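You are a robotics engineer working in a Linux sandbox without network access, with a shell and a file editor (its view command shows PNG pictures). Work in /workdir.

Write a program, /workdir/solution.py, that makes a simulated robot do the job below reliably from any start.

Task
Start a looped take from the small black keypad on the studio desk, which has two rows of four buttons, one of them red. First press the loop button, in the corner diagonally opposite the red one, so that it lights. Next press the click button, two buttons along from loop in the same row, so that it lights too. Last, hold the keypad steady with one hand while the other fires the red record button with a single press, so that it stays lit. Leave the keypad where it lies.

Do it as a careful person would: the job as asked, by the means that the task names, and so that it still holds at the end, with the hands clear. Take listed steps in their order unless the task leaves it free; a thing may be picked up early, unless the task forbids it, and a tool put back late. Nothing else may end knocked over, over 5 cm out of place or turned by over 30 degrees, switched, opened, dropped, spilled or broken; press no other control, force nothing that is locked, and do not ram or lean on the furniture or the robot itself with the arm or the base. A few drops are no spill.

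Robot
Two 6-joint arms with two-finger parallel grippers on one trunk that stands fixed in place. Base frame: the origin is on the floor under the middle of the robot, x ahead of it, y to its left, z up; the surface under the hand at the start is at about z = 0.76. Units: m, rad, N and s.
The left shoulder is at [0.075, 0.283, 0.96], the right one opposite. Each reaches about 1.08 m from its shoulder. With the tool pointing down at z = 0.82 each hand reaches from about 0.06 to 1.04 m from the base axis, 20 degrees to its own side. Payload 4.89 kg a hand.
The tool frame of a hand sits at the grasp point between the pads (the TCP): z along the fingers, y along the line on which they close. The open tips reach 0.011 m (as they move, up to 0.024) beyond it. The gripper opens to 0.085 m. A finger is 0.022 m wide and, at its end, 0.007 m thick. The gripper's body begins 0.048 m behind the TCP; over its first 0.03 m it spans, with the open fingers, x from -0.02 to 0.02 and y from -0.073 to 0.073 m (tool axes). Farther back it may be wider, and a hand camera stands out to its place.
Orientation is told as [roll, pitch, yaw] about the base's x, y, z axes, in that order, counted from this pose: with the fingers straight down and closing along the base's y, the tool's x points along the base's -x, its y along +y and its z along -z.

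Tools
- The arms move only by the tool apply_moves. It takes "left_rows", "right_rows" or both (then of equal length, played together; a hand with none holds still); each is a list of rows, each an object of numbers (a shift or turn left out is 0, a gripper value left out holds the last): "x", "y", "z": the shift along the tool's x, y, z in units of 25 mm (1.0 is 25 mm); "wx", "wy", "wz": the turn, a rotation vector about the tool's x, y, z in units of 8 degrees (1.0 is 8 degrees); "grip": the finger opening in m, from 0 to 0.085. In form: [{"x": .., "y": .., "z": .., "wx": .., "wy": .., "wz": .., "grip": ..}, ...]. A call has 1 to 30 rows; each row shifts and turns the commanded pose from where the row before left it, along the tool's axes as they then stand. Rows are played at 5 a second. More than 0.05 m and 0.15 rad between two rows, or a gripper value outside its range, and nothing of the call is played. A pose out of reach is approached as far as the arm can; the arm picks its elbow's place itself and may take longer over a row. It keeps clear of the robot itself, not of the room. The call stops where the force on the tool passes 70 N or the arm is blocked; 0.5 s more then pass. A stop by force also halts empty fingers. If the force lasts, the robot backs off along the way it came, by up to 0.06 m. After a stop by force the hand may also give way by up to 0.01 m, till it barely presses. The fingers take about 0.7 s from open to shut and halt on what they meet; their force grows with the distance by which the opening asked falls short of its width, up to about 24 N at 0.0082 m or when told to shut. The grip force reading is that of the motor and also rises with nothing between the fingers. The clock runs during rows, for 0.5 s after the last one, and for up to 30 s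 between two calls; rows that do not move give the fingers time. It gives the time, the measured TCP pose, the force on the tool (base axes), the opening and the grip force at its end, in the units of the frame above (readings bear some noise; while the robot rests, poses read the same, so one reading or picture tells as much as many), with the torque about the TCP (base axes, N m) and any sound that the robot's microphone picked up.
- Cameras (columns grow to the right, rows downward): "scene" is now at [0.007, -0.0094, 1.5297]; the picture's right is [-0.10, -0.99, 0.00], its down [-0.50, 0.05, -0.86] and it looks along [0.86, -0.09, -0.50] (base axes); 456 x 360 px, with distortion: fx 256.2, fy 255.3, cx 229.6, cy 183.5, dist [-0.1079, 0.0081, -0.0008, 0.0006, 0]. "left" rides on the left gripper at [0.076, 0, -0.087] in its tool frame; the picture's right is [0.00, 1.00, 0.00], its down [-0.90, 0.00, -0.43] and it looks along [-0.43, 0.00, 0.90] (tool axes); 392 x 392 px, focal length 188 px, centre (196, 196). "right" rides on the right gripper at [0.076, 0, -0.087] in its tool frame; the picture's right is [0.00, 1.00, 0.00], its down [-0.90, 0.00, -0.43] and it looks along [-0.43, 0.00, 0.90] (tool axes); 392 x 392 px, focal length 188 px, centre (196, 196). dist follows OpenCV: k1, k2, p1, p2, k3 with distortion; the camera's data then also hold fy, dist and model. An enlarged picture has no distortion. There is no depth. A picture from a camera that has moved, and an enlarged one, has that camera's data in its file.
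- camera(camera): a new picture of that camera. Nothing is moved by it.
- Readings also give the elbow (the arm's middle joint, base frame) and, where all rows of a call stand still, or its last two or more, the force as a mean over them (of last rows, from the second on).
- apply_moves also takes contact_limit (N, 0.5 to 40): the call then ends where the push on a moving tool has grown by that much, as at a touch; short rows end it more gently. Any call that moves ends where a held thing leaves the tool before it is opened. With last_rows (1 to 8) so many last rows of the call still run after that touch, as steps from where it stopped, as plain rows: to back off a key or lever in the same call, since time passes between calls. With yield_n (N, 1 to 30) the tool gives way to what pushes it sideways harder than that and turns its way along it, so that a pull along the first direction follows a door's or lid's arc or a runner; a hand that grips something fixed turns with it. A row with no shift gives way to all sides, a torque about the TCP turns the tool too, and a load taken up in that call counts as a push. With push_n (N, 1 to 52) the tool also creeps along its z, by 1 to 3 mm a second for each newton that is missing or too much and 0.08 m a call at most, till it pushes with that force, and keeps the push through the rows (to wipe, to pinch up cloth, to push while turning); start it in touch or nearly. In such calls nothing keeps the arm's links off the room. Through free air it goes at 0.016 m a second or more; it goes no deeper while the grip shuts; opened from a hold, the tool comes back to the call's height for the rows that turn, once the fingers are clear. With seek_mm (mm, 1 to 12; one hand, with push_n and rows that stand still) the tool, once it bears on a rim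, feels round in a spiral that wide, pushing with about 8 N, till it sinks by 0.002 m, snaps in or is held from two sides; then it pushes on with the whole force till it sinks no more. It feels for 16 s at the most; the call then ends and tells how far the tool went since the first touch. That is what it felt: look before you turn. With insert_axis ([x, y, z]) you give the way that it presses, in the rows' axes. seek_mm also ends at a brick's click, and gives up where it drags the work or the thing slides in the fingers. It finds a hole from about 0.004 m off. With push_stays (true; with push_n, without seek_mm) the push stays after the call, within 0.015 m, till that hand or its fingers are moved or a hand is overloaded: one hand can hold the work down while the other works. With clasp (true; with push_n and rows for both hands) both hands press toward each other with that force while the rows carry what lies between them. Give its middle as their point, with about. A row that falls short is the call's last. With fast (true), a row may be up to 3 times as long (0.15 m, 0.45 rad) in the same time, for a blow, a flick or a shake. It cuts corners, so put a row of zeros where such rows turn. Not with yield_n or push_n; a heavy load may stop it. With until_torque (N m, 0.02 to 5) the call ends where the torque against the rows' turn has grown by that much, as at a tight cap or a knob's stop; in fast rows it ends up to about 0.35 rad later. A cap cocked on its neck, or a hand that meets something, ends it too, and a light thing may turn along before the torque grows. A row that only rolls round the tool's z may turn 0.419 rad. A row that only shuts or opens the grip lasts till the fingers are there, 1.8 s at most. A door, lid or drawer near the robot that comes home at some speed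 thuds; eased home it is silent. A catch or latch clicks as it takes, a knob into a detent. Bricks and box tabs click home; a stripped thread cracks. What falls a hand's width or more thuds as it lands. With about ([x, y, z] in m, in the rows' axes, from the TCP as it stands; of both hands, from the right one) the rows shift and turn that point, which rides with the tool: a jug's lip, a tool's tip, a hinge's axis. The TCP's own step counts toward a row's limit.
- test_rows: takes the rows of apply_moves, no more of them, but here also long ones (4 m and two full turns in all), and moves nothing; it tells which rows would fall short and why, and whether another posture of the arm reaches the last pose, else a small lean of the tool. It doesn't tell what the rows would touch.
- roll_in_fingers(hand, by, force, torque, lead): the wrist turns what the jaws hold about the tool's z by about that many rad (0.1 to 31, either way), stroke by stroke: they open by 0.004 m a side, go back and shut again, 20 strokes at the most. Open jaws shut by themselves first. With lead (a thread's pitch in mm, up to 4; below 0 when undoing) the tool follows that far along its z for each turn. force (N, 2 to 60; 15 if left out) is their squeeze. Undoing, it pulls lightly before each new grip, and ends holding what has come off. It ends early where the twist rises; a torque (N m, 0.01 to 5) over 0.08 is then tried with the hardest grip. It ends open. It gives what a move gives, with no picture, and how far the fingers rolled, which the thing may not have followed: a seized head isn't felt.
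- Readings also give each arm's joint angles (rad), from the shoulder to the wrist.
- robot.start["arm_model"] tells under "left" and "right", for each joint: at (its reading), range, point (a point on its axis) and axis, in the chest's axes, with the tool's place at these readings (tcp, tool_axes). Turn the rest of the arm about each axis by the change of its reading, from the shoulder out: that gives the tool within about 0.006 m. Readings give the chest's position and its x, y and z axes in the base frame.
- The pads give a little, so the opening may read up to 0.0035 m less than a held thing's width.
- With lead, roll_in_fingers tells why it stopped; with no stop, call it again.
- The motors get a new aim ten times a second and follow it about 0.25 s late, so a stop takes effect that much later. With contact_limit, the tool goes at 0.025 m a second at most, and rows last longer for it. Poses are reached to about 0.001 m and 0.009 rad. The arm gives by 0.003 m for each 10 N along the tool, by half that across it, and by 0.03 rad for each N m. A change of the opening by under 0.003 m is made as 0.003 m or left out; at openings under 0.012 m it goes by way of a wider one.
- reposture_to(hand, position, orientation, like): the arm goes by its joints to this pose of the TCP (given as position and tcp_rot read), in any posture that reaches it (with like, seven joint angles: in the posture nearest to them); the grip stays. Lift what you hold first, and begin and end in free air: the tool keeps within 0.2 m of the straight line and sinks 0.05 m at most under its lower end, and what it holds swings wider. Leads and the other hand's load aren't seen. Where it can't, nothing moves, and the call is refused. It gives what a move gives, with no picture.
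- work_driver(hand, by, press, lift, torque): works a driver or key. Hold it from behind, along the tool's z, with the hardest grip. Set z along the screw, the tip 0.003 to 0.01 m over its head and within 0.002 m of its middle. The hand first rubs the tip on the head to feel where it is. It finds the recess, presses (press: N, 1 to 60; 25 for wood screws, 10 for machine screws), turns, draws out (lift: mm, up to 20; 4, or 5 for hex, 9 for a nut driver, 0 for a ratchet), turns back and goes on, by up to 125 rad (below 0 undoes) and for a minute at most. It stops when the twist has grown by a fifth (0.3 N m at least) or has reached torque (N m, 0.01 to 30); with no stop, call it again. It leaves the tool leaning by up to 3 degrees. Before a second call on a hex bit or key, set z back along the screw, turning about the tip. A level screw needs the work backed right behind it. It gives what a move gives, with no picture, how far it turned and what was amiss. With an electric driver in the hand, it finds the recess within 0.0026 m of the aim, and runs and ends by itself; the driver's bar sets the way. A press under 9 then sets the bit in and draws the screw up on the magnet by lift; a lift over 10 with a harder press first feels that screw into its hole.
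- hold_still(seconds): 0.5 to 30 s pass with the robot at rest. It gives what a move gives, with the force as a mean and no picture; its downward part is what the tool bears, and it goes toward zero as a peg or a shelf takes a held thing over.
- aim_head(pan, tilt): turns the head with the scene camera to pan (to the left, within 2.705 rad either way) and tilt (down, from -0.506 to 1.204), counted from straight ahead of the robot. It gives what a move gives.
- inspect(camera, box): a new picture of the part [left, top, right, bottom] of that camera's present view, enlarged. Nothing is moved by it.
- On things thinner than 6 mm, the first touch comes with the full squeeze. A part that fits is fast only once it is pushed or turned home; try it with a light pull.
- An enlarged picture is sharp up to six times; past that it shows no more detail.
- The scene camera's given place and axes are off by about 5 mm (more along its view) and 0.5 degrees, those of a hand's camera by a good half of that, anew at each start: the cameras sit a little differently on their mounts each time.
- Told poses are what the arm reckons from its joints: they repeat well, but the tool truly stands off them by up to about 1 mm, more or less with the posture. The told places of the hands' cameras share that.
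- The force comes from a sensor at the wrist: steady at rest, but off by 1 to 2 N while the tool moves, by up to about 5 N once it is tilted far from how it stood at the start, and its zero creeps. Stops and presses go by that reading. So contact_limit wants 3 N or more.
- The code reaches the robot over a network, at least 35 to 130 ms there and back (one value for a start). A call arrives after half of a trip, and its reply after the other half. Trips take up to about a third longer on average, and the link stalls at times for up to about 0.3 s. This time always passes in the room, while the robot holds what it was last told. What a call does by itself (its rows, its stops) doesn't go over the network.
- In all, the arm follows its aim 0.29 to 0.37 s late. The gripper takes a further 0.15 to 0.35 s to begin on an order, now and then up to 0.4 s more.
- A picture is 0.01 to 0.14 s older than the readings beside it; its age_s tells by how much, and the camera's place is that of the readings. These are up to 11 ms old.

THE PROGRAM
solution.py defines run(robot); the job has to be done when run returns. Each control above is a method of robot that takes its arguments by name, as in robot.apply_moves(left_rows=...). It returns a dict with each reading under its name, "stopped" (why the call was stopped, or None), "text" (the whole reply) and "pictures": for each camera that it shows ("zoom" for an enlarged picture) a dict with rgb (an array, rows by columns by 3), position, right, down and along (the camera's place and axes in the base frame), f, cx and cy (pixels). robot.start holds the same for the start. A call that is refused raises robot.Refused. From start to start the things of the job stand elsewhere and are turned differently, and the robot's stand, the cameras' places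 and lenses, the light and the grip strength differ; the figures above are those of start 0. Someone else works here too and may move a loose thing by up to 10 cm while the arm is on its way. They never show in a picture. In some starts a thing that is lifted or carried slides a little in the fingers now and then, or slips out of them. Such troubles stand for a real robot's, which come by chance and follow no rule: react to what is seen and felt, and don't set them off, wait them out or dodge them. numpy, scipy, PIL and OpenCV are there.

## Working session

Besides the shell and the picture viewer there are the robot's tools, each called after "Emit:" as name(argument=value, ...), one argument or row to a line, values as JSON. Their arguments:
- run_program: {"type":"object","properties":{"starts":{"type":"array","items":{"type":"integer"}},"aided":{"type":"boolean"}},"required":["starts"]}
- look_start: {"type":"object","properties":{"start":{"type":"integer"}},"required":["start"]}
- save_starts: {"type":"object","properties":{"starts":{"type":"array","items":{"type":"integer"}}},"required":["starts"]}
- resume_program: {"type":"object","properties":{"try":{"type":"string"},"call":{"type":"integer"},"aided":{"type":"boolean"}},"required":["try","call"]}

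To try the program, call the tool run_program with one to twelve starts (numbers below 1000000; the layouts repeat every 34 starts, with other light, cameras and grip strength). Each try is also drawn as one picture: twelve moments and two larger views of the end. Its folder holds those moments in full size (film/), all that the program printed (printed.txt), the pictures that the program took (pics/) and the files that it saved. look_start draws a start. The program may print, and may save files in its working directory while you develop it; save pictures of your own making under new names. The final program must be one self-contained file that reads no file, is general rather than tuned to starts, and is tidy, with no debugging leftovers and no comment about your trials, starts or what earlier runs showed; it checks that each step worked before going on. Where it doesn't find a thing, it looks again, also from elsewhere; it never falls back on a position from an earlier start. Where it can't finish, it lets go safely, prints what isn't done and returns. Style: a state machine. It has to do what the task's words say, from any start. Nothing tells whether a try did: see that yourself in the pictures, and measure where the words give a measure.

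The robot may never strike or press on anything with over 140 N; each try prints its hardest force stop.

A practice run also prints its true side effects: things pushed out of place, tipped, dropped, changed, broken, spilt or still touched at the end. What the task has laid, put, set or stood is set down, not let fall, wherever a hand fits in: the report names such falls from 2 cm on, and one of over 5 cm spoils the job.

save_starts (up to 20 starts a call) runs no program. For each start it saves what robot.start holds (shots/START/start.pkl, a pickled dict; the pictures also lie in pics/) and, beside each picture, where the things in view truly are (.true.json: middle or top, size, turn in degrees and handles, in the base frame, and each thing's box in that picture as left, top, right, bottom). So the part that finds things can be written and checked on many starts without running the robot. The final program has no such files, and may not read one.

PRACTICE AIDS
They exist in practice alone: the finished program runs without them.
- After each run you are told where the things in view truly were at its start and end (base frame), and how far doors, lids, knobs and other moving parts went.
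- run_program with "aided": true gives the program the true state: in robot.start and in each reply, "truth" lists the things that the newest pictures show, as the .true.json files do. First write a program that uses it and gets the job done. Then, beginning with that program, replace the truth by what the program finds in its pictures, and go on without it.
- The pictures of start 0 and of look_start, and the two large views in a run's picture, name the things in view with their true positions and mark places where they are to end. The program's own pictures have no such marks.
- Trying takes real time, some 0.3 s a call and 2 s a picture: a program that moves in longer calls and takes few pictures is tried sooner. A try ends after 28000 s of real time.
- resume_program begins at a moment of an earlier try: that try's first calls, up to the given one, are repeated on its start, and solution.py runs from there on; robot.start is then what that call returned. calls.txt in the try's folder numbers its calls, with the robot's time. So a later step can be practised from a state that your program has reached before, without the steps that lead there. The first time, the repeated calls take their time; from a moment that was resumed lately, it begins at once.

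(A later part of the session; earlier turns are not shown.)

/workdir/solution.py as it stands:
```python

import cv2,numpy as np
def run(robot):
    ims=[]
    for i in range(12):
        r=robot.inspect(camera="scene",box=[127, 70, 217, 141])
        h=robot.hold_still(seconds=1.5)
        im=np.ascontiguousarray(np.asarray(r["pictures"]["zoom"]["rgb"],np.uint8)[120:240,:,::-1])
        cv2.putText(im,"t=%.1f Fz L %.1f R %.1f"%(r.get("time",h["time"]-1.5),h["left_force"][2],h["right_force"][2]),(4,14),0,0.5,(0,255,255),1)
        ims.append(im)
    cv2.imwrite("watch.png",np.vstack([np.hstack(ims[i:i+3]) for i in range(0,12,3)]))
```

Emit:
resume_program(
  try="019_start410",
  call=48,
)

```text
start 410: the program ran to its end; ended at 118 s after 24 calls; force stops 0; side effects: remote is still touched; picture: runs/020_start410/film.png
truly, at the start (base frame, m): transport keypad middle [0.966, -0.018, 0.774], turned -100.0 degrees; transport record button middle [0.977, -0.06, 0.787], slid to -0.0 (shut 0.0, open 0.003); equaliser bite knob middle [0.931, -0.332, 0.821], turned to 135.0 degrees (shut 0.0, open 270.0); equaliser body knob middle [0.948, -0.277, 0.821], turned to 135.0 degrees (shut 0.0, open 270.0); equaliser air knob middle [0.914, -0.388, 0.821], turned to 135.0 degrees (shut 0.0, open 270.0); equaliser bass knob middle [0.965, -0.221, 0.821], turned to 135.0 degrees (shut 0.0, open 270.0); compressor attack dial middle [0.999, -0.378, 0.866], turned to 0.0 degrees (shut 0.0, open 180.0); keyboard arrow right key middle [0.763, 0.315, 0.77], slid to -0.0 (shut 0.0, open 0.002); computer mouse middle [0.755, 0.105, 0.773], turned -125.0 degrees; keyboard number pad plus key middle [0.785, 0.242, 0.77], slid to -0.0 (shut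 0.0, open 0.002); keyboard number pad point key middle [0.785, 0.266, 0.77], slid to -0.0 (shut 0.0, open 0.002); keyboard arrow down key middle [0.763, 0.339, 0.77], slid to -0.0 (shut 0.0, open 0.002); keyboard number pad 0 key middle [0.786, 0.29, 0.77], slid to -0.0 (shut 0.0, open 0.002); keyboard arrow left key middle [0.764, 0.363, 0.77], slid to -0.0 (shut 0.0, open 0.002); keyboard number pad 3 key middle [0.808, 0.242, 0.77], slid to -0.0 (shut 0.0, open 0.002); keyboard arrow up key middle [0.787, 0.338, 0.77], slid to -0.0 (shut 0.0, open 0.002)
truly, at the end (base frame, m): transport loop button middle [0.957, 0.023, 0.781], slid to -0.0 (shut 0.0, open 0.003); transport click button middle [0.947, -0.028, 0.781], slid to -0.0 (shut 0.0, open 0.003); transport keypad middle [0.966, -0.018, 0.774], turned -100.0 degrees; transport record button middle [0.977, -0.06, 0.787], slid to -0.0 (shut 0.0, open 0.003); transport play button middle [0.982, -0.034, 0.787], slid to -0.0 (shut 0.0, open 0.003); transport bounce button middle [0.942, -0.054, 0.781], slid to -0.0 (shut 0.0, open 0.003); transport mark button middle [0.952, -0.002, 0.781], slid to -0.0 (shut 0.0, open 0.003); transport stop button middle [0.987, -0.009, 0.787], slid to -0.0 (shut 0.0, open 0.003); transport rewind button middle [0.991, 0.017, 0.787], slid to -0.0 (shut 0.0, open 0.003); equaliser bypass switch middle [0.976, -0.162, 0.82], turned to -0.0 degrees (shut 0.0, open 50.0); pocket drive middle [1.12, -0.05, 0.766], turned -105.0 degrees; computer mouse middle [0.755, 0.105, 0.773], turned -125.0 degrees; keyboard number pad 9 key middle [0.854, 0.241, 0.77], slid to -0.0 (shut 0.0, open 0.002); keyboard number pad 6 key middle [0.831, 0.241, 0.77], slid to -0.0 (shut 0.0, open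 0.002); keyboard number pad 3 key middle [0.808, 0.242, 0.77], slid to -0.0 (shut 0.0, open 0.002); keyboard number pad 8 key middle [0.855, 0.265, 0.77], slid to -0.0 (shut 0.0, open 0.002)
truly, parts that move: transport record button slides from 0 (shut) to 3 (open) mm: -0 at the start, -0 to -0 on the way, -0 at the end; equaliser bite knob turns from 0 (shut) to 270 (open) degrees: 135 at the start, 135 to 135 on the way, 135 at the end; equaliser body knob turns from 0 (shut) to 270 (open) degrees: 135 at the start, 135 to 135 on the way, 135 at the end; equaliser air knob turns from 0 (shut) to 270 (open) degrees: 135 at the start, 135 to 135 on the way, 135 at the end; equaliser bass knob turns from 0 (shut) to 270 (open) degrees: 135 at the start, 135 to 135 on the way, 135 at the end; compressor attack dial turns from 0 (shut) to 180 (open) degrees: 0 at the start, 0 to 0 on the way, 0 at the end; keyboard arrow right key slides from 0 (shut) to 2 (open) mm: -0 at the start, -0 to -0 on the way, -0 at the end; keyboard number pad plus key slides from 0 (shut) to 2 (open) mm: -0 at the start, -0 to -0 on the way, -0 at the end
```

```bash
cd /workdir && cp final_copy.py solution.py && md5sum solution.py && ls runs/020_start410
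```

```text
214c4e9d592f230af74da7f434580d7f  solution.py
calls.txt
film
film.png
pics
printed.txt
solution.py
watch.png
```

View /workdir/runs/020_start410/watch.png

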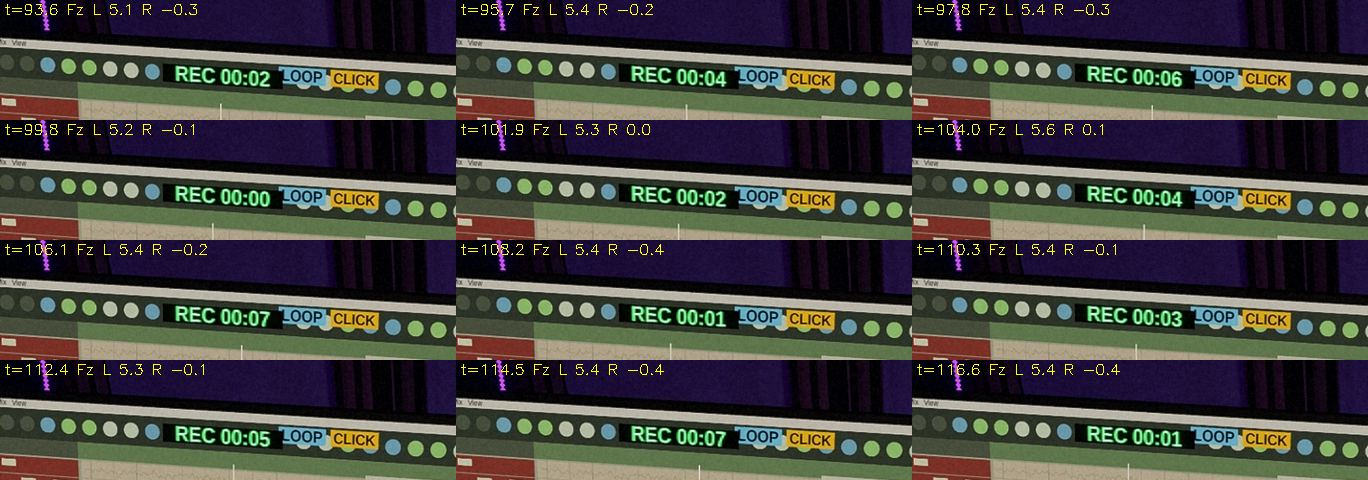

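Emit:
run_program(
  starts=[420,421,422,423,424,425,426,427,428,429,430],
)

```text
start 420: the program ran to its end; ended at 113 s after 56 calls; force stops 0; side effects: none; picture: runs/021_start420/film.png
truly, at the start (base frame, m): transport loop button middle [0.882, 0.058, 0.781], slid to -0.0 (shut 0.0, open 0.003); transport click button middle [0.872, 0.007, 0.781], slid to -0.0 (shut 0.0, open 0.003); transport keypad middle [0.891, 0.017, 0.774], turned -101.0 degrees; computer mouse middle [0.755, 0.105, 0.773], turned -125.0 degrees; keyboard number pad plus key middle [0.785, 0.242, 0.77], slid to -0.0 (shut 0.0, open 0.002); keyboard number pad point key middle [0.785, 0.266, 0.77], slid to -0.0 (shut 0.0, open 0.002); keyboard arrow right key middle [0.763, 0.315, 0.77], slid to -0.0 (shut 0.0, open 0.002); keyboard number pad 0 key middle [0.786, 0.29, 0.77], slid to -0.0 (shut 0.0, open 0.002); keyboard number pad 3 key middle [0.808, 0.242, 0.77], slid to -0.0 (shut 0.0, open 0.002); keyboard number pad 2 key middle [0.809, 0.266, 0.77], slid to -0.0 (shut 0.0, open 0.002); keyboard number pad 1 key middle [0.809, 0.29, 0.77], slid to -0.0 (shut 0.0, open 0.002); keyboard number pad 6 key middle [0.831, 0.241, 0.77], slid to -0.0 (shut 0.0, open 0.002); keyboard number pad 5 key middle [0.832, 0.265, 0.77], slid to -0.0 (shut 0.0, open 0.002); keyboard number pad 4 key middle [0.832, 0.289, 0.77], slid to -0.0 (shut 0.0, open 0.002); keyboard number pad 9 key middle [0.854, 0.241, 0.77], slid to -0.0 (shut 0.0, open 0.002); keyboard number pad 8 key middle [0.855, 0.265, 0.77], slid to -0.0 (shut 0.0, open 0.002)
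truly, at the end (base frame, m): transport loop button middle [0.882, 0.058, 0.781], slid to -0.0 (shut 0.0, open 0.003); transport click button middle [0.872, 0.007, 0.781], slid to -0.0 (shut 0.0, open 0.003); transport keypad middle [0.891, 0.017, 0.774], turned -101.0 degrees; transport record button middle [0.902, -0.025, 0.787], slid to -0.0 (shut 0.0, open 0.003); undo key middle [0.764, 0.411, 0.77], slid to -0.0 (shut 0.0, open 0.002); computer keyboard middle [0.812, 0.445, 0.764], turned -91.0 degrees; computer mouse middle [0.755, 0.105, 0.773], turned -125.0 degrees; equaliser body knob middle [0.948, -0.277, 0.821], turned to 135.0 degrees (shut 0.0, open 270.0); equaliser bass knob middle [0.965, -0.221, 0.821], turned to 135.0 degrees (shut 0.0, open 270.0)
truly, parts that move: transport loop button slides from 0 (shut) to 3 (open) mm: -0 at the start, -0 to -0 on the way, -0 at the end; transport click button slides from 0 (shut) to 3 (open) mm: -0 at the start, -0 to -0 on the way, -0 at the end; keyboard number pad plus key slides from 0 (shut) to 2 (open) mm: -0 at the start, -0 to -0 on the way, -0 at the end; keyboard number pad point key slides from 0 (shut) to 2 (open) mm: -0 at the start, -0 to -0 on the way, -0 at the end; keyboard arrow right key slides from 0 (shut) to 2 (open) mm: -0 at the start, -0 to -0 on the way, -0 at the end; keyboard number pad 0 key slides from 0 (shut) to 2 (open) mm: -0 at the start, -0 to -0 on the way, -0 at the end; keyboard number pad 3 key slides from 0 (shut) to 2 (open) mm: -0 at the start, -0 to -0 on the way, -0 at the end; keyboard number pad 2 key slides from 0 (shut) to 2 (open) mm: -0 at the start, -0 to -0 on the way, -0 at the end
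The looped take is running.

start 421: the program ran to its end; ended at 111 s after 55 calls; force stops 0; side effects: none; picture: runs/021_start421/film.png
truly, at the start (base frame, m): transport loop button middle [0.925, 0.241, 0.781], slid to -0.0 (shut 0.0, open 0.003); transport keypad middle [0.94, 0.201, 0.774], turned -94.0 degrees; keyboard arrow down key middle [0.813, 0.439, 0.77], slid to -0.0 (shut 0.0, open 0.002); keyboard arrow left key middle [0.814, 0.463, 0.77], slid to -0.0 (shut 0.0, open 0.002); keyboard arrow right key middle [0.813, 0.415, 0.77], slid to -0.0 (shut 0.0, open 0.002); undo key middle [0.814, 0.511, 0.77], slid to -0.0 (shut 0.0, open 0.002); keyboard arrow up key middle [0.837, 0.438, 0.77], slid to -0.0 (shut 0.0, open 0.002); keyboard number pad 0 key middle [0.836, 0.39, 0.77], slid to -0.0 (shut 0.0, open 0.002); keyboard star key middle [0.838, 0.51, 0.77], slid to -0.0 (shut 0.0, open 0.002); keyboard number pad point key middle [0.835, 0.366, 0.77], slid to -0.0 (shut 0.0, open 0.002); keyboard question mark key middle [0.838, 0.534, 0.77], slid to -0.0 (shut 0.0, open 0.002); keyboard number pad plus key middle [0.835, 0.342, 0.77], slid to -0.0 (shut 0.0, open 0.002); save key middle [0.861, 0.462, 0.77], slid to -0.0 (shut 0.0, open 0.002); keyboard point key middle [0.839, 0.558, 0.77], slid to -0.0 (shut 0.0, open 0.002); keyboard number pad 1 key middle [0.859, 0.39, 0.77], slid to -0.0 (shut 0.0, open 0.002); space bar middle [0.816, 0.608, 0.77], slid to -0.0 (shut 0.0, open 0.002)
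truly, at the end (base frame, m): transport loop button middle [0.926, 0.241, 0.781], slid to -0.0 (shut 0.0, open 0.003); transport click button middle [0.922, 0.189, 0.781], slid to -0.0 (shut 0.0, open 0.003); transport keypad middle [0.941, 0.201, 0.774], turned -94.0 degrees; transport record button middle [0.956, 0.161, 0.787], slid to -0.0 (shut 0.0, open 0.003); keyboard number pad 0 key middle [0.836, 0.39, 0.77], slid to -0.0 (shut 0.0, open 0.002); keyboard number pad 2 key middle [0.859, 0.366, 0.77], slid to -0.0 (shut 0.0, open 0.002); keyboard number pad 1 key middle [0.859, 0.39, 0.77], slid to -0.0 (shut 0.0, open 0.002); computer mouse middle [0.805, 0.205, 0.773], turned -125.0 degrees; save key middle [0.861, 0.462, 0.77], slid to -0.0 (shut 0.0, open 0.002); computer keyboard middle [0.862, 0.545, 0.764], turned -91.0 degrees; equaliser air knob middle [0.964, -0.288, 0.821], turned to 135.0 degrees (shut 0.0, open 270.0); transport mark button middle [0.924, 0.215, 0.781], slid to -0.0 (shut 0.0, open 0.003); transport rewind button middle [0.961, 0.238, 0.787], slid to -0.0 (shut 0.0, open 0.003); transport bounce button middle [0.921, 0.163, 0.781], slid to -0.0 (shut 0.0, open 0.003); transport stop button middle [0.96, 0.213, 0.787], slid to -0.0 (shut 0.0, open 0.003); equaliser bite knob middle [0.981, -0.232, 0.821], turned to 135.0 degrees (shut 0.0, open 270.0)
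truly, parts that move: transport loop button slides from 0 (shut) to 3 (open) mm: -0 at the start, -0 to -0 on the way, -0 at the end; keyboard arrow down key slides from 0 (shut) to 2 (open) mm: -0 at the start, -0 to -0 on the way, -0 at the end; keyboard arrow left key slides from 0 (shut) to 2 (open) mm: -0 at the start, -0 to -0 on the way, -0 at the end; keyboard arrow right key slides from 0 (shut) to 2 (open) mm: -0 at the start, -0 to -0 on the way, -0 at the end; undo key slides from 0 (shut) to 2 (open) mm: -0 at the start, -0 to -0 on the way, -0 at the end; keyboard arrow up key slides from 0 (shut) to 2 (open) mm: -0 at the start, -0 to -0 on the way, -0 at the end; keyboard number pad 0 key slides from 0 (shut) to 2 (open) mm: -0 at the start, -0 to -0 on the way, -0 at the end; keyboard star key slides from 0 (shut) to 2 (open) mm: -0 at the start, -0 to -0 on the way, -0 at the end
The looped take is running.

start 422: the program ran to its end; ended at 110 s after 52 calls; force stops 0; side effects: none; picture: runs/021_start422/film.png
truly, at the start (base frame, m): transport keypad middle [0.969, 0.039, 0.774], turned 14.0 degrees; transport record button middle [1.002, 0.066, 0.787], slid to -0.0 (shut 0.0, open 0.003); computer mouse middle [0.755, 0.155, 0.773], turned -125.0 degrees; keyboard number pad plus key middle [0.785, 0.292, 0.77], slid to -0.0 (shut 0.0, open 0.002); keyboard number pad point key middle [0.785, 0.316, 0.77], slid to -0.0 (shut 0.0, open 0.002); keyboard number pad 3 key middle [0.808, 0.292, 0.77], slid to -0.0 (shut 0.0, open 0.002); keyboard number pad 0 key middle [0.786, 0.34, 0.77], slid to -0.0 (shut 0.0, open 0.002); keyboard arrow right key middle [0.763, 0.365, 0.77], slid to -0.0 (shut 0.0, open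 0.002); keyboard number pad 2 key middle [0.809, 0.316, 0.77], slid to -0.0 (shut 0.0, open 0.002); keyboard number pad 1 key middle [0.809, 0.34, 0.77], slid to -0.0 (shut 0.0, open 0.002); keyboard arrow down key middle [0.763, 0.389, 0.77], slid to -0.0 (shut 0.0, open 0.002); keyboard number pad 6 key middle [0.831, 0.291, 0.77], slid to -0.0 (shut 0.0, open 0.002); keyboard number pad 5 key middle [0.832, 0.315, 0.77], slid to -0.0 (shut 0.0, open 0.002); keyboard arrow up key middle [0.787, 0.388, 0.77], slid to -0.0 (shut 0.0, open 0.002); keyboard number pad 4 key middle [0.832, 0.339, 0.77], slid to -0.0 (shut 0.0, open 0.002); keyboard arrow left key middle [0.764, 0.413, 0.77], slid to -0.0 (shut 0.0, open 0.002)
truly, at the end (base frame, m): transport loop button middle [0.935, 0.013, 0.781], slid to -0.0 (shut 0.0, open 0.003); transport click button middle [0.986, 0.025, 0.781], slid to -0.0 (shut 0.0, open 0.003); transport keypad middle [0.969, 0.039, 0.774], turned 14.0 degrees; save key middle [0.811, 0.412, 0.77], slid to -0.0 (shut 0.0, open 0.002); computer keyboard middle [0.812, 0.495, 0.764], turned -91.0 degrees; computer mouse middle [0.755, 0.155, 0.773], turned -125.0 degrees; equaliser bite knob middle [0.931, -0.282, 0.821], turned to 135.0 degrees (shut 0.0, open 270.0); equaliser body knob middle [0.948, -0.227, 0.821], turned to 135.0 degrees (shut 0.0, open 270.0)
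truly, parts that move: transport record button slides from 0 (shut) to 3 (open) mm: -0 at the start, -0 to -0 on the way, -0 at the end; keyboard number pad plus key slides from 0 (shut) to 2 (open) mm: -0 at the start, -0 to -0 on the way, -0 at the end; keyboard number pad point key slides from 0 (shut) to 2 (open) mm: -0 at the start, -0 to -0 on the way, -0 at the end; keyboard number pad 3 key slides from 0 (shut) to 2 (open) mm: -0 at the start, -0 to -0 on the way, -0 at the end; keyboard number pad 0 key slides from 0 (shut) to 2 (open) mm: -0 at the start, -0 to -0 on the way, -0 at the end; keyboard arrow right key slides from 0 (shut) to 2 (open) mm: -0 at the start, -0 to -0 on the way, -0 at the end; keyboard number pad 2 key slides from 0 (shut) to 2 (open) mm: -0 at the start, -0 to -0 on the way, -0 at the end; keyboard number pad 1 key slides from 0 (shut) to 2 (open) mm: -0 at the start, -0 to -0 on the way, -0 at the end
The looped take is running.

start 423: the program ran to its end; ended at 115 s after 55 calls; force stops 0; side effects: none; picture: runs/021_start423/film.png
truly, at the start (base frame, m): transport loop button middle [0.969, -0.049, 0.781], slid to -0.0 (shut 0.0, open 0.003); transport click button middle [0.976, 0.002, 0.781], slid to -0.0 (shut 0.0, open 0.003); transport keypad middle [0.957, -0.008, 0.774], turned 82.0 degrees; transport record button middle [0.944, 0.033, 0.787], slid to -0.0 (shut 0.0, open 0.003); equaliser air knob middle [0.914, -0.388, 0.821], turned to 135.0 degrees (shut 0.0, open 270.0); keyboard arrow right key middle [0.763, 0.315, 0.77], slid to -0.0 (shut 0.0, open 0.002); keyboard arrow down key middle [0.763, 0.339, 0.77], slid to -0.0 (shut 0.0, open 0.002); keyboard arrow left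 key middle [0.764, 0.363, 0.77], slid to -0.0 (shut 0.0, open 0.002); keyboard arrow up key middle [0.787, 0.338, 0.77], slid to -0.0 (shut 0.0, open 0.002); keyboard number pad 0 key middle [0.786, 0.29, 0.77], slid to -0.0 (shut 0.0, open 0.002); keyboard number pad point key middle [0.785, 0.266, 0.77], slid to -0.0 (shut 0.0, open 0.002); undo key middle [0.764, 0.411, 0.77], slid to -0.0 (shut 0.0, open 0.002); equaliser bite knob middle [0.931, -0.332, 0.821], turned to 135.0 degrees (shut 0.0, open 270.0); keyboard number pad plus key middle [0.785, 0.242, 0.77], slid to -0.0 (shut 0.0, open 0.002); keyboard number pad 1 key middle [0.809, 0.29, 0.77], slid to -0.0 (shut 0.0, open 0.002); save key middle [0.811, 0.362, 0.77], slid to -0.0 (shut 0.0, open 0.002)
truly, at the end (base frame, m): transport loop button middle [0.968, -0.049, 0.781], slid to -0.0 (shut 0.0, open 0.003); transport click button middle [0.975, 0.003, 0.781], slid to -0.0 (shut 0.0, open 0.003); transport keypad middle [0.956, -0.008, 0.774], turned 82.0 degrees; undo key middle [0.764, 0.411, 0.77], slid to -0.0 (shut 0.0, open 0.002); save key middle [0.811, 0.362, 0.77], slid to -0.0 (shut 0.0, open 0.002); computer keyboard middle [0.812, 0.445, 0.764], turned -91.0 degrees; equaliser air knob middle [0.914, -0.388, 0.821], turned to 135.0 degrees (shut 0.0, open 270.0); computer mouse middle [0.755, 0.105, 0.773], turned -125.0 degrees; equaliser bite knob middle [0.931, -0.332, 0.821], turned to 135.0 degrees (shut 0.0, open 270.0); equaliser body knob middle [0.948, -0.277, 0.821], turned to 135.0 degrees (shut 0.0, open 270.0); compressor makeup knob middle [0.981, -0.435, 0.866], turned to 0.0 degrees (shut 0.0, open 270.0)
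truly, parts that move: transport loop button slides from 0 (shut) to 3 (open) mm: -0 at the start, -0 to -0 on the way, -0 at the end; transport click button slides from 0 (shut) to 3 (open) mm: -0 at the start, -0 to -0 on the way, -0 at the end; transport record button slides from 0 (shut) to 3 (open) mm: -0 at the start, -0 to -0 on the way, -0 at the end; equaliser air knob turns from 0 (shut) to 270 (open) degrees: 135 at the start, 135 to 135 on the way, 135 at the end; keyboard arrow right key slides from 0 (shut) to 2 (open) mm: -0 at the start, -0 to -0 on the way, -0 at the end; keyboard arrow down key slides from 0 (shut) to 2 (open) mm: -0 at the start, -0 to -0 on the way, -0 at the end; keyboard arrow left key slides from 0 (shut) to 2 (open) mm: -0 at the start, -0 to -0 on the way, -0 at the end; keyboard arrow up key slides from 0 (shut) to 2 (open) mm: -0 at the start, -0 to -0 on the way, -0 at the end
The looped take is running.

start 424: the program ran to its end; ended at 113 s after 56 calls; force stops 0; side effects: none; picture: runs/021_start424/film.png
truly, at the start (base frame, m): transport keypad middle [0.935, 0.048, 0.774], turned -126.0 degrees; transport record button middle [0.927, 0.006, 0.787], slid to -0.0 (shut 0.0, open 0.003); keyboard arrow right key middle [0.763, 0.365, 0.77], slid to -0.0 (shut 0.0, open 0.002); keyboard number pad plus key middle [0.785, 0.292, 0.77], slid to -0.0 (shut 0.0, open 0.002); keyboard number pad point key middle [0.785, 0.316, 0.77], slid to -0.0 (shut 0.0, open 0.002); keyboard number pad 0 key middle [0.786, 0.34, 0.77], slid to -0.0 (shut 0.0, open 0.002); keyboard arrow down key middle [0.763, 0.389, 0.77], slid to -0.0 (shut 0.0, open 0.002); keyboard number pad 3 key middle [0.808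, 0.292, 0.77], slid to -0.0 (shut 0.0, open 0.002); keyboard number pad 2 key middle [0.809, 0.316, 0.77], slid to -0.0 (shut 0.0, open 0.002); keyboard arrow left key middle [0.764, 0.413, 0.77], slid to -0.0 (shut 0.0, open 0.002); computer mouse middle [0.755, 0.155, 0.773], turned -125.0 degrees; keyboard arrow up key middle [0.787, 0.388, 0.77], slid to -0.0 (shut 0.0, open 0.002); keyboard number pad 1 key middle [0.809, 0.34, 0.77], slid to -0.0 (shut 0.0, open 0.002); keyboard number pad 6 key middle [0.831, 0.291, 0.77], slid to -0.0 (shut 0.0, open 0.002); keyboard number pad 5 key middle [0.832, 0.315, 0.77], slid to -0.0 (shut 0.0, open 0.002); keyboard number pad 4 key middle [0.832, 0.339, 0.77], slid to -0.0 (shut 0.0, open 0.002)
truly, at the end (base frame, m): transport loop button middle [0.945, 0.089, 0.781], slid to -0.0 (shut 0.0, open 0.003); transport click button middle [0.914, 0.047, 0.781], slid to -0.0 (shut 0.0, open 0.003); transport keypad middle [0.936, 0.048, 0.774], turned -126.0 degrees; transport record button middle [0.927, 0.005, 0.787], slid to -0.0 (shut 0.0, open 0.003); save key middle [0.811, 0.412, 0.77], slid to -0.0 (shut 0.0, open 0.002); computer keyboard middle [0.812, 0.495, 0.764], turned -91.0 degrees; computer mouse middle [0.755, 0.155, 0.773], turned -125.0 degrees; equaliser air knob middle [0.914, -0.338, 0.821], turned to 135.0 degrees (shut 0.0, open 270.0); equaliser bite knob middle [0.931, -0.282, 0.821], turned to 135.0 degrees (shut 0.0, open 270.0); compressor makeup knob middle [0.981, -0.385, 0.866], turned to 0.0 degrees (shut 0.0, open 270.0); equaliser body knob middle [0.948, -0.227, 0.821], turned to 135.0 degrees (shut 0.0, open 270.0); compressor attack dial middle [0.999, -0.328, 0.866], turned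 to 0.0 degrees (shut 0.0, open 180.0)
truly, parts that move: transport record button slides from 0 (shut) to 3 (open) mm: -0 at the start, -0 to -0 on the way, -0 at the end; keyboard arrow right key slides from 0 (shut) to 2 (open) mm: -0 at the start, -0 to -0 on the way, -0 at the end; keyboard number pad plus key slides from 0 (shut) to 2 (open) mm: -0 at the start, -0 to -0 on the way, -0 at the end; keyboard number pad point key slides from 0 (shut) to 2 (open) mm: -0 at the start, -0 to -0 on the way, -0 at the end; keyboard number pad 0 key slides from 0 (shut) to 2 (open) mm: -0 at the start, -0 to -0 on the way, -0 at the end; keyboard arrow down key slides from 0 (shut) to 2 (open) mm: -0 at the start, -0 to -0 on the way, -0 at the end; keyboard number pad 3 key slides from 0 (shut) to 2 (open) mm: -0 at the start, -0 to -0 on the way, -0 at the end; keyboard number pad 2 key slides from 0 (shut) to 2 (open) mm: -0 at the start, -0 to -0 on the way, -0 at the end
The looped take is running.

start 425: the program ran to its end; ended at 113 s after 56 calls; force stops 0; side effects: none; picture: runs/021_start425/film.png
truly, at the start (base frame, m): transport keypad middle [0.888, 0.119, 0.774], turned -98.0 degrees; keyboard arrow left key middle [0.764, 0.413, 0.77], slid to -0.0 (shut 0.0, open 0.002); keyboard arrow down key middle [0.763, 0.389, 0.77], slid to -0.0 (shut 0.0, open 0.002); undo key middle [0.764, 0.461, 0.77], slid to -0.0 (shut 0.0, open 0.002); keyboard arrow right key middle [0.763, 0.365, 0.77], slid to -0.0 (shut 0.0, open 0.002); keyboard arrow up key middle [0.787, 0.388, 0.77], slid to -0.0 (shut 0.0, open 0.002); keyboard star key middle [0.788, 0.46, 0.77], slid to -0.0 (shut 0.0, open 0.002); keyboard question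 mark key middle [0.788, 0.484, 0.77], slid to -0.0 (shut 0.0, open 0.002); keyboard number pad 0 key middle [0.786, 0.34, 0.77], slid to -0.0 (shut 0.0, open 0.002); keyboard point key middle [0.789, 0.508, 0.77], slid to -0.0 (shut 0.0, open 0.002); space bar middle [0.766, 0.558, 0.77], slid to -0.0 (shut 0.0, open 0.002); save key middle [0.811, 0.412, 0.77], slid to -0.0 (shut 0.0, open 0.002); keyboard number pad point key middle [0.785, 0.316, 0.77], slid to -0.0 (shut 0.0, open 0.002); keyboard hash key middle [0.811, 0.46, 0.77], slid to -0.0 (shut 0.0, open 0.002); keyboard comma key middle [0.789, 0.532, 0.77], slid to -0.0 (shut 0.0, open 0.002); keyboard semicolon key middle [0.812, 0.484, 0.77], slid to -0.0 (shut 0.0, open 0.002)
truly, at the end (base frame, m): transport loop button middle [0.877, 0.16, 0.781], slid to -0.0 (shut 0.0, open 0.003); transport click button middle [0.87, 0.108, 0.781], slid to -0.0 (shut 0.0, open 0.003); transport keypad middle [0.888, 0.119, 0.774], turned -98.0 degrees; transport record button middle [0.901, 0.078, 0.787], slid to -0.0 (shut 0.0, open 0.003); save key middle [0.811, 0.412, 0.77], slid to -0.0 (shut 0.0, open 0.002); keyboard number pad 3 key middle [0.808, 0.292, 0.77], slid to -0.0 (shut 0.0, open 0.002); computer keyboard middle [0.812, 0.495, 0.764], turned -91.0 degrees; computer mouse middle [0.755, 0.155, 0.773], turned -125.0 degrees; equaliser air knob middle [0.914, -0.338, 0.821], turned to 135.0 degrees (shut 0.0, open 270.0); equaliser bite knob middle [0.931, -0.282, 0.821], turned to 135.0 degrees (shut 0.0, open 270.0); compressor makeup knob middle [0.981, -0.385, 0.866], turned to 0.0 degrees (shut 0.0, open 270.0); transport mark button middle [0.873, 0.134, 0.781], slid to -0.0 (shut 0.0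, open 0.003); equaliser body knob middle [0.948, -0.227, 0.821], turned to 135.0 degrees (shut 0.0, open 270.0); compressor attack dial middle [0.999, -0.328, 0.866], turned to 0.0 degrees (shut 0.0, open 180.0); transport rewind button middle [0.912, 0.155, 0.787], slid to -0.0 (shut 0.0, open 0.003); transport stop button middle [0.908, 0.129, 0.787], slid to -0.0 (shut 0.0, open 0.003)
truly, parts that move: keyboard arrow left key slides from 0 (shut) to 2 (open) mm: -0 at the start, -0 to -0 on the way, -0 at the end; keyboard arrow down key slides from 0 (shut) to 2 (open) mm: -0 at the start, -0 to -0 on the way, -0 at the end; undo key slides from 0 (shut) to 2 (open) mm: -0 at the start, -0 to -0 on the way, -0 at the end; keyboard arrow right key slides from 0 (shut) to 2 (open) mm: -0 at the start, -0 to -0 on the way, -0 at the end; keyboard arrow up key slides from 0 (shut) to 2 (open) mm: -0 at the start, -0 to -0 on the way, -0 at the end; keyboard star key slides from 0 (shut) to 2 (open) mm: -0 at the start, -0 to -0 on the way, -0 at the end; keyboard question mark key slides from 0 (shut) to 2 (open) mm: -0 at the start, -0 to -0 on the way, -0 at the end; keyboard number pad 0 key slides from 0 (shut) to 2 (open) mm: -0 at the start, -0 to -0 on the way, -0 at the end
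The looped take is running.

start 426: the program ran to its end; ended at 117 s after 54 calls; force stops 0; side effects: none; picture: runs/021_start426/film.png
truly, at the start (base frame, m): transport loop button middle [0.876, 0.015, 0.781], slid to -0.0 (shut 0.0, open 0.003); transport keypad middle [0.904, 0.047, 0.774], turned 25.0 degrees; keyboard arrow right key middle [0.763, 0.365, 0.77], slid to -0.0 (shut 0.0, open 0.002); keyboard arrow down key middle [0.763, 0.389, 0.77], slid to -0.0 (shut 0.0, open 0.002); keyboard number pad 0 key middle [0.786, 0.34, 0.77], slid to -0.0 (shut 0.0, open 0.002); keyboard arrow left key middle [0.764, 0.413, 0.77], slid to -0.0 (shut 0.0, open 0.002); keyboard number pad point key middle [0.785, 0.316, 0.77], slid to -0.0 (shut 0.0, open 0.002); keyboard arrow up key middle [0.787, 0.388, 0.77], slid to -0.0 (shut 0.0, open 0.002); keyboard number pad plus key middle [0.785, 0.292, 0.77], slid to -0.0 (shut 0.0, open 0.002); keyboard number pad 1 key middle [0.809, 0.34, 0.77], slid to -0.0 (shut 0.0, open 0.002); keyboard number pad 2 key middle [0.809, 0.316, 0.77], slid to -0.0 (shut 0.0, open 0.002); keyboard number pad 3 key middle [0.808, 0.292, 0.77], slid to -0.0 (shut 0.0, open 0.002); undo key middle [0.764, 0.461, 0.77], slid to -0.0 (shut 0.0, open 0.002); save key middle [0.811, 0.412, 0.77], slid to -0.0 (shut 0.0, open 0.002); keyboard number pad 4 key middle [0.832, 0.339, 0.77], slid to -0.0 (shut 0.0, open 0.002); keyboard number pad 5 key middle [0.832, 0.315, 0.77], slid to -0.0 (shut 0.0, open 0.002)
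truly, at the end (base frame, m): transport loop button middle [0.876, 0.015, 0.781], slid to -0.0 (shut 0.0, open 0.003); transport click button middle [0.923, 0.037, 0.781], slid to -0.0 (shut 0.0, open 0.003); transport keypad middle [0.904, 0.047, 0.774], turned 25.0 degrees; save key middle [0.811, 0.412, 0.77], slid to -0.0 (shut 0.0, open 0.002); computer keyboard middle [0.812, 0.495, 0.764], turned -91.0 degrees; computer mouse middle [0.755, 0.155, 0.773], turned -125.0 degrees; equaliser air knob middle [0.914, -0.338, 0.821], turned to 135.0 degrees (shut 0.0, open 270.0); equaliser bite knob middle [0.931, -0.282, 0.821], turned to 135.0 degrees (shut 0.0, open 270.0); compressor makeup knob middle [0.981, -0.385, 0.866], turned to 0.0 degrees (shut 0.0, open 270.0); equaliser body knob middle [0.948, -0.227, 0.821], turned to 135.0 degrees (shut 0.0, open 270.0)
truly, parts that move: transport loop button slides from 0 (shut) to 3 (open) mm: -0 at the start, -0 to -0 on the way, -0 at the end; keyboard arrow right key slides from 0 (shut) to 2 (open) mm: -0 at the start, -0 to -0 on the way, -0 at the end; keyboard arrow down key slides from 0 (shut) to 2 (open) mm: -0 at the start, -0 to -0 on the way, -0 at the end; keyboard number pad 0 key slides from 0 (shut) to 2 (open) mm: -0 at the start, -0 to -0 on the way, -0 at the end; keyboard arrow left key slides from 0 (shut) to 2 (open) mm: -0 at the start, -0 to -0 on the way, -0 at the end; keyboard number pad point key slides from 0 (shut) to 2 (open) mm: -0 at the start, -0 to -0 on the way, -0 at the end; keyboard arrow up key slides from 0 (shut) to 2 (open) mm: -0 at the start, -0 to -0 on the way, -0 at the end; keyboard number pad plus key slides from 0 (shut) to 2 (open) mm: -0 at the start, -0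 to -0 on the way, -0 at the end
The looped take is running.

start 427: the program ran to its end; ended at 112 s after 53 calls; force stops 0; side effects: none; picture: runs/021_start427/film.png
truly, at the start (base frame, m): transport loop button middle [0.95, 0.074, 0.781], slid to -0.0 (shut 0.0, open 0.003); transport click button middle [0.96, 0.023, 0.781], slid to -0.0 (shut 0.0, open 0.003); transport keypad middle [0.975, 0.039, 0.774], turned -79.0 degrees; computer mouse middle [0.755, 0.155, 0.773], turned -125.0 degrees; keyboard number pad plus key middle [0.785, 0.292, 0.77], slid to -0.0 (shut 0.0, open 0.002); keyboard number pad point key middle [0.785, 0.316, 0.77], slid to -0.0 (shut 0.0, open 0.002); keyboard arrow right key middle [0.763, 0.365, 0.77], slid to -0.0 (shut 0.0, open 0.002); keyboard number pad 0 key middle [0.786, 0.34, 0.77], slid to -0.0 (shut 0.0, open 0.002); keyboard number pad 3 key middle [0.808, 0.292, 0.77], slid to -0.0 (shut 0.0, open 0.002); keyboard number pad 2 key middle [0.809, 0.316, 0.77], slid to -0.0 (shut 0.0, open 0.002); keyboard arrow down key middle [0.763, 0.389, 0.77], slid to -0.0 (shut 0.0, open 0.002); keyboard number pad 1 key middle [0.809, 0.34, 0.77], slid to -0.0 (shut 0.0, open 0.002); keyboard number pad 6 key middle [0.831, 0.291, 0.77], slid to -0.0 (shut 0.0, open 0.002); keyboard arrow left key middle [0.764, 0.413, 0.77], slid to -0.0 (shut 0.0, open 0.002); keyboard number pad 5 key middle [0.832, 0.315, 0.77], slid to -0.0 (shut 0.0, open 0.002); keyboard number pad 4 key middle [0.832, 0.339, 0.77], slid to -0.0 (shut 0.0, open 0.002)
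truly, at the end (base frame, m): transport loop button middle [0.951, 0.074, 0.781], slid to -0.0 (shut 0.0, open 0.003); transport click button middle [0.961, 0.023, 0.781], slid to -0.0 (shut 0.0, open 0.003); transport keypad middle [0.975, 0.039, 0.774], turned -79.0 degrees; transport record button middle [1.0, 0.004, 0.787], slid to -0.0 (shut 0.0, open 0.003); save key middle [0.811, 0.412, 0.77], slid to -0.0 (shut 0.0, open 0.002); computer keyboard middle [0.812, 0.495, 0.764], turned -91.0 degrees; computer mouse middle [0.755, 0.155, 0.773], turned -125.0 degrees; equaliser air knob middle [0.914, -0.338, 0.821], turned to 135.0 degrees (shut 0.0, open 270.0); equaliser bite knob middle [0.931, -0.282, 0.821], turned to 135.0 degrees (shut 0.0, open 270.0); compressor makeup knob middle [0.981, -0.385, 0.866], turned to 0.0 degrees (shut 0.0, open 270.0); equaliser body knob middle [0.948, -0.227, 0.821], turned to 135.0 degrees (shut 0.0, open 270.0); compressor attack dial middle [0.999, -0.328, 0.866], turned to 0.0 degrees (shut 0.0, open 180.0)
truly, parts that move: transport loop button slides from 0 (shut) to 3 (open) mm: -0 at the start, -0 to -0 on the way, -0 at the end; transport click button slides from 0 (shut) to 3 (open) mm: -0 at the start, -0 to -0 on the way, -0 at the end; keyboard number pad plus key slides from 0 (shut) to 2 (open) mm: -0 at the start, -0 to -0 on the way, -0 at the end; keyboard number pad point key slides from 0 (shut) to 2 (open) mm: -0 at the start, -0 to -0 on the way, -0 at the end; keyboard arrow right key slides from 0 (shut) to 2 (open) mm: -0 at the start, -0 to -0 on the way, -0 at the end; keyboard number pad 0 key slides from 0 (shut) to 2 (open) mm: -0 at the start, -0 to -0 on the way, -0 at the end; keyboard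 number pad 3 key slides from 0 (shut) to 2 (open) mm: -0 at the start, -0 to -0 on the way, -0 at the end; keyboard number pad 2 key slides from 0 (shut) to 2 (open) mm: -0 at the start, -0 to -0 on the way, -0 at the end
The looped take is running.

start 428: the program ran to its end; ended at 111 s after 54 calls; force stops 0; side effects: none; picture: runs/021_start428/film.png
truly, at the start (base frame, m): transport keypad middle [0.994, 0.012, 0.774], turned -110.0 degrees; keyboard arrow right key middle [0.813, 0.315, 0.77], slid to -0.0 (shut 0.0, open 0.002); keyboard arrow down key middle [0.813, 0.339, 0.77], slid to -0.0 (shut 0.0, open 0.002); keyboard arrow left key middle [0.814, 0.363, 0.77], slid to -0.0 (shut 0.0, open 0.002); keyboard number pad 0 key middle [0.836, 0.29, 0.77], slid to -0.0 (shut 0.0, open 0.002); keyboard number pad point key middle [0.835, 0.266, 0.77], slid to -0.0 (shut 0.0, open 0.002); keyboard number pad plus key middle [0.835, 0.242, 0.77], slid to -0.0 (shut 0.0, open 0.002); keyboard arrow up key middle [0.837, 0.338, 0.77], slid to -0.0 (shut 0.0, open 0.002); undo key middle [0.814, 0.411, 0.77], slid to -0.0 (shut 0.0, open 0.002); keyboard number pad 1 key middle [0.859, 0.29, 0.77], slid to -0.0 (shut 0.0, open 0.002); keyboard number pad 2 key middle [0.859, 0.266, 0.77], slid to -0.0 (shut 0.0, open 0.002); keyboard number pad 3 key middle [0.858, 0.242, 0.77], slid to -0.0 (shut 0.0, open 0.002); keyboard star key middle [0.838, 0.41, 0.77], slid to -0.0 (shut 0.0, open 0.002); save key middle [0.861, 0.362, 0.77], slid to -0.0 (shut 0.0, open 0.002); keyboard number pad 4 key middle [0.882, 0.289, 0.77], slid to -0.0 (shut 0.0, open 0.002); keyboard number pad 5 key middle [0.882, 0.265, 0.77], slid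 to -0.0 (shut 0.0, open 0.002)
truly, at the end (base frame, m): transport loop button middle [0.991, 0.054, 0.781], slid to -0.0 (shut 0.0, open 0.003); transport click button middle [0.974, 0.005, 0.781], slid to -0.0 (shut 0.0, open 0.003); transport keypad middle [0.994, 0.012, 0.774], turned -110.0 degrees; transport record button middle [0.998, -0.031, 0.787], slid to -0.0 (shut 0.0, open 0.003); computer keyboard middle [0.862, 0.445, 0.764], turned -91.0 degrees; computer mouse middle [0.805, 0.105, 0.773], turned -125.0 degrees
truly, parts that move: keyboard arrow right key slides from 0 (shut) to 2 (open) mm: -0 at the start, -0 to -0 on the way, -0 at the end; keyboard arrow down key slides from 0 (shut) to 2 (open) mm: -0 at the start, -0 to -0 on the way, -0 at the end; keyboard arrow left key slides from 0 (shut) to 2 (open) mm: -0 at the start, -0 to -0 on the way, -0 at the end; keyboard number pad 0 key slides from 0 (shut) to 2 (open) mm: -0 at the start, -0 to -0 on the way, -0 at the end; keyboard number pad point key slides from 0 (shut) to 2 (open) mm: -0 at the start, -0 to -0 on the way, -0 at the end; keyboard number pad plus key slides from 0 (shut) to 2 (open) mm: -0 at the start, -0 to -0 on the way, -0 at the end; keyboard arrow up key slides from 0 (shut) to 2 (open) mm: -0 at the start, -0 to -0 on the way, -0 at the end; undo key slides from 0 (shut) to 2 (open) mm: -0 at the start, -0 to -0 on the way, -0 at the end
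The looped take is running.

start 429: the program ran to its end; ended at 112 s after 55 calls; force stops 0; side effects: none; picture: runs/021_start429/film.png
truly, at the start (base frame, m): transport loop button middle [0.862, 0.14, 0.781], slid to -0.0 (shut 0.0, open 0.003); transport click button middle [0.863, 0.088, 0.781], slid to -0.0 (shut 0.0, open 0.003); transport keypad middle [0.88, 0.102, 0.774], turned -88.0 degrees; transport record button middle [0.899, 0.063, 0.787], slid to -0.0 (shut 0.0, open 0.003); keyboard arrow right key middle [0.763, 0.365, 0.77], slid to -0.0 (shut 0.0, open 0.002); computer mouse middle [0.755, 0.155, 0.773], turned -125.0 degrees; keyboard number pad plus key middle [0.785, 0.292, 0.77], slid to -0.0 (shut 0.0, open 0.002); keyboard number pad point key middle [0.785, 0.316, 0.77], slid to -0.0 (shut 0.0, open 0.002); keyboard arrow down key middle [0.763, 0.389, 0.77], slid to -0.0 (shut 0.0, open 0.002); keyboard number pad 0 key middle [0.786, 0.34, 0.77], slid to -0.0 (shut 0.0, open 0.002); keyboard arrow left key middle [0.764, 0.413, 0.77], slid to -0.0 (shut 0.0, open 0.002); keyboard number pad 3 key middle [0.808, 0.292, 0.77], slid to -0.0 (shut 0.0, open 0.002); keyboard number pad 2 key middle [0.809, 0.316, 0.77], slid to -0.0 (shut 0.0, open 0.002); keyboard arrow up key middle [0.787, 0.388, 0.77], slid to -0.0 (shut 0.0, open 0.002); keyboard number pad 1 key middle [0.809, 0.34, 0.77], slid to -0.0 (shut 0.0, open 0.002); keyboard number pad 6 key middle [0.831, 0.291, 0.77], slid to -0.0 (shut 0.0, open 0.002)
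truly, at the end (base frame, m): transport loop button middle [0.863, 0.14, 0.781], slid to -0.0 (shut 0.0, open 0.003); transport click button middle [0.864, 0.088, 0.781], slid to -0.0 (shut 0.0, open 0.003); transport keypad middle [0.881, 0.102, 0.774], turned -88.0 degrees; transport record button middle [0.901, 0.063, 0.787], slid to -0.0 (shut 0.0, open 0.003); save key middle [0.811, 0.412, 0.77], slid to -0.0 (shut 0.0, open 0.002); computer keyboard middle [0.812, 0.495, 0.764], turned -91.0 degrees; computer mouse middle [0.755, 0.155, 0.773], turned -125.0 degrees; equaliser air knob middle [0.914, -0.338, 0.821], turned to 135.0 degrees (shut 0.0, open 270.0); equaliser bite knob middle [0.931, -0.282, 0.821], turned to 135.0 degrees (shut 0.0, open 270.0); compressor makeup knob middle [0.981, -0.385, 0.866], turned to 0.0 degrees (shut 0.0, open 270.0); equaliser body knob middle [0.948, -0.227, 0.821], turned to 135.0 degrees (shut 0.0, open 270.0); transport mark button middle [0.864, 0.114, 0.781], slid to -0.0 (shut 0.0, open 0.003); transport rewind button middle [0.898, 0.141, 0.787], slid to -0.0 (shut 0.0, open 0.003); compressor attack dial middle [0.999, -0.328, 0.866], turned to 0.0 degrees (shut 0.0, open 180.0); transport stop button middle [0.899, 0.115, 0.787], slid to -0.0 (shut 0.0, open 0.003)
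truly, parts that move: transport loop button slides from 0 (shut) to 3 (open) mm: -0 at the start, -0 to -0 on the way, -0 at the end; transport click button slides from 0 (shut) to 3 (open) mm: -0 at the start, -0 to -0 on the way, -0 at the end; transport record button slides from 0 (shut) to 3 (open) mm: -0 at the start, -0 to -0 on the way, -0 at the end; keyboard arrow right key slides from 0 (shut) to 2 (open) mm: -0 at the start, -0 to -0 on the way, -0 at the end; keyboard number pad plus key slides from 0 (shut) to 2 (open) mm: -0 at the start, -0 to -0 on the way, -0 at the end; keyboard number pad point key slides from 0 (shut) to 2 (open) mm: -0 at the start, -0 to -0 on the way, -0 at the end; keyboard arrow down key slides from 0 (shut) to 2 (open) mm: -0 at the start, -0 to -0 on the way, -0 at the end; keyboard number pad 0 key slides from 0 (shut) to 2 (open) mm: -0 at the start, -0 to -0 on the way, -0 at the end
The looped take is running.

start 430: the program ran to its end; ended at 115 s after 54 calls; force stops 0; side effects: none; picture: runs/021_start430/film.png
truly, at the start (base frame, m): transport keypad middle [0.938, 0.003, 0.774], turned 32.0 degrees; keyboard number pad plus key middle [0.785, 0.242, 0.77], slid to -0.0 (shut 0.0, open 0.002); keyboard number pad point key middle [0.785, 0.266, 0.77], slid to -0.0 (shut 0.0, open 0.002); keyboard arrow right key middle [0.763, 0.315, 0.77], slid to -0.0 (shut 0.0, open 0.002); keyboard number pad 0 key middle [0.786, 0.29, 0.77], slid to -0.0 (shut 0.0, open 0.002); keyboard number pad 3 key middle [0.808, 0.242, 0.77], slid to -0.0 (shut 0.0, open 0.002); keyboard number pad 2 key middle [0.809, 0.266, 0.77], slid to -0.0 (shut 0.0, open 0.002); computer mouse middle [0.755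, 0.105, 0.773], turned -125.0 degrees; keyboard arrow down key middle [0.763, 0.339, 0.77], slid to -0.0 (shut 0.0, open 0.002); keyboard number pad 1 key middle [0.809, 0.29, 0.77], slid to -0.0 (shut 0.0, open 0.002); keyboard number pad 6 key middle [0.831, 0.241, 0.77], slid to -0.0 (shut 0.0, open 0.002); keyboard arrow up key middle [0.787, 0.338, 0.77], slid to -0.0 (shut 0.0, open 0.002); keyboard number pad 5 key middle [0.832, 0.265, 0.77], slid to -0.0 (shut 0.0, open 0.002); keyboard arrow left key middle [0.764, 0.363, 0.77], slid to -0.0 (shut 0.0, open 0.002); keyboard number pad 4 key middle [0.832, 0.289, 0.77], slid to -0.0 (shut 0.0, open 0.002); keyboard number pad 9 key middle [0.854, 0.241, 0.77], slid to -0.0 (shut 0.0, open 0.002)
truly, at the end (base frame, m): transport loop button middle [0.914, -0.032, 0.781], slid to -0.0 (shut 0.0, open 0.003); transport click button middle [0.958, -0.005, 0.781], slid to -0.0 (shut 0.0, open 0.003); transport keypad middle [0.938, 0.003, 0.774], turned 31.0 degrees; transport record button middle [0.962, 0.039, 0.787], slid to -0.0 (shut 0.0, open 0.003); undo key middle [0.764, 0.411, 0.77], slid to -0.0 (shut 0.0, open 0.002); save key middle [0.811, 0.362, 0.77], slid to -0.0 (shut 0.0, open 0.002); computer keyboard middle [0.812, 0.445, 0.764], turned -91.0 degrees; equaliser air knob middle [0.914, -0.388, 0.821], turned to 135.0 degrees (shut 0.0, open 270.0); computer mouse middle [0.755, 0.105, 0.773], turned -125.0 degrees; equaliser bite knob middle [0.931, -0.332, 0.821], turned to 135.0 degrees (shut 0.0, open 270.0); equaliser body knob middle [0.948, -0.277, 0.821], turned to 135.0 degrees (shut 0.0, open 270.0); compressor makeup knob middle [0.981, -0.435, 0.866], turned to 0.0 degrees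 (shut 0.0, open 270.0); compressor attack dial middle [0.999, -0.378, 0.866], turned to 0.0 degrees (shut 0.0, open 180.0); equaliser bass knob middle [0.965, -0.221, 0.821], turned to 135.0 degrees (shut 0.0, open 270.0); compressor ratio dial middle [1.016, -0.321, 0.866], turned to 0.0 degrees (shut 0.0, open 180.0)
truly, parts that move: keyboard number pad plus key slides from 0 (shut) to 2 (open) mm: -0 at the start, -0 to -0 on the way, -0 at the end; keyboard number pad point key slides from 0 (shut) to 2 (open) mm: -0 at the start, -0 to -0 on the way, -0 at the end; keyboard arrow right key slides from 0 (shut) to 2 (open) mm: -0 at the start, -0 to -0 on the way, -0 at the end; keyboard number pad 0 key slides from 0 (shut) to 2 (open) mm: -0 at the start, -0 to -0 on the way, -0 at the end; keyboard number pad 3 key slides from 0 (shut) to 2 (open) mm: -0 at the start, -0 to -0 on the way, -0 at the end; keyboard number pad 2 key slides from 0 (shut) to 2 (open) mm: -0 at the start, -0 to -0 on the way, -0 at the end; keyboard arrow down key slides from 0 (shut) to 2 (open) mm: -0 at the start, -0 to -0 on the way, -0 at the end; keyboard number pad 1 key slides from 0 (shut) to 2 (open) mm: -0 at the start, -0 to -0 on the way, -0 at the end
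The looped take is running.
```

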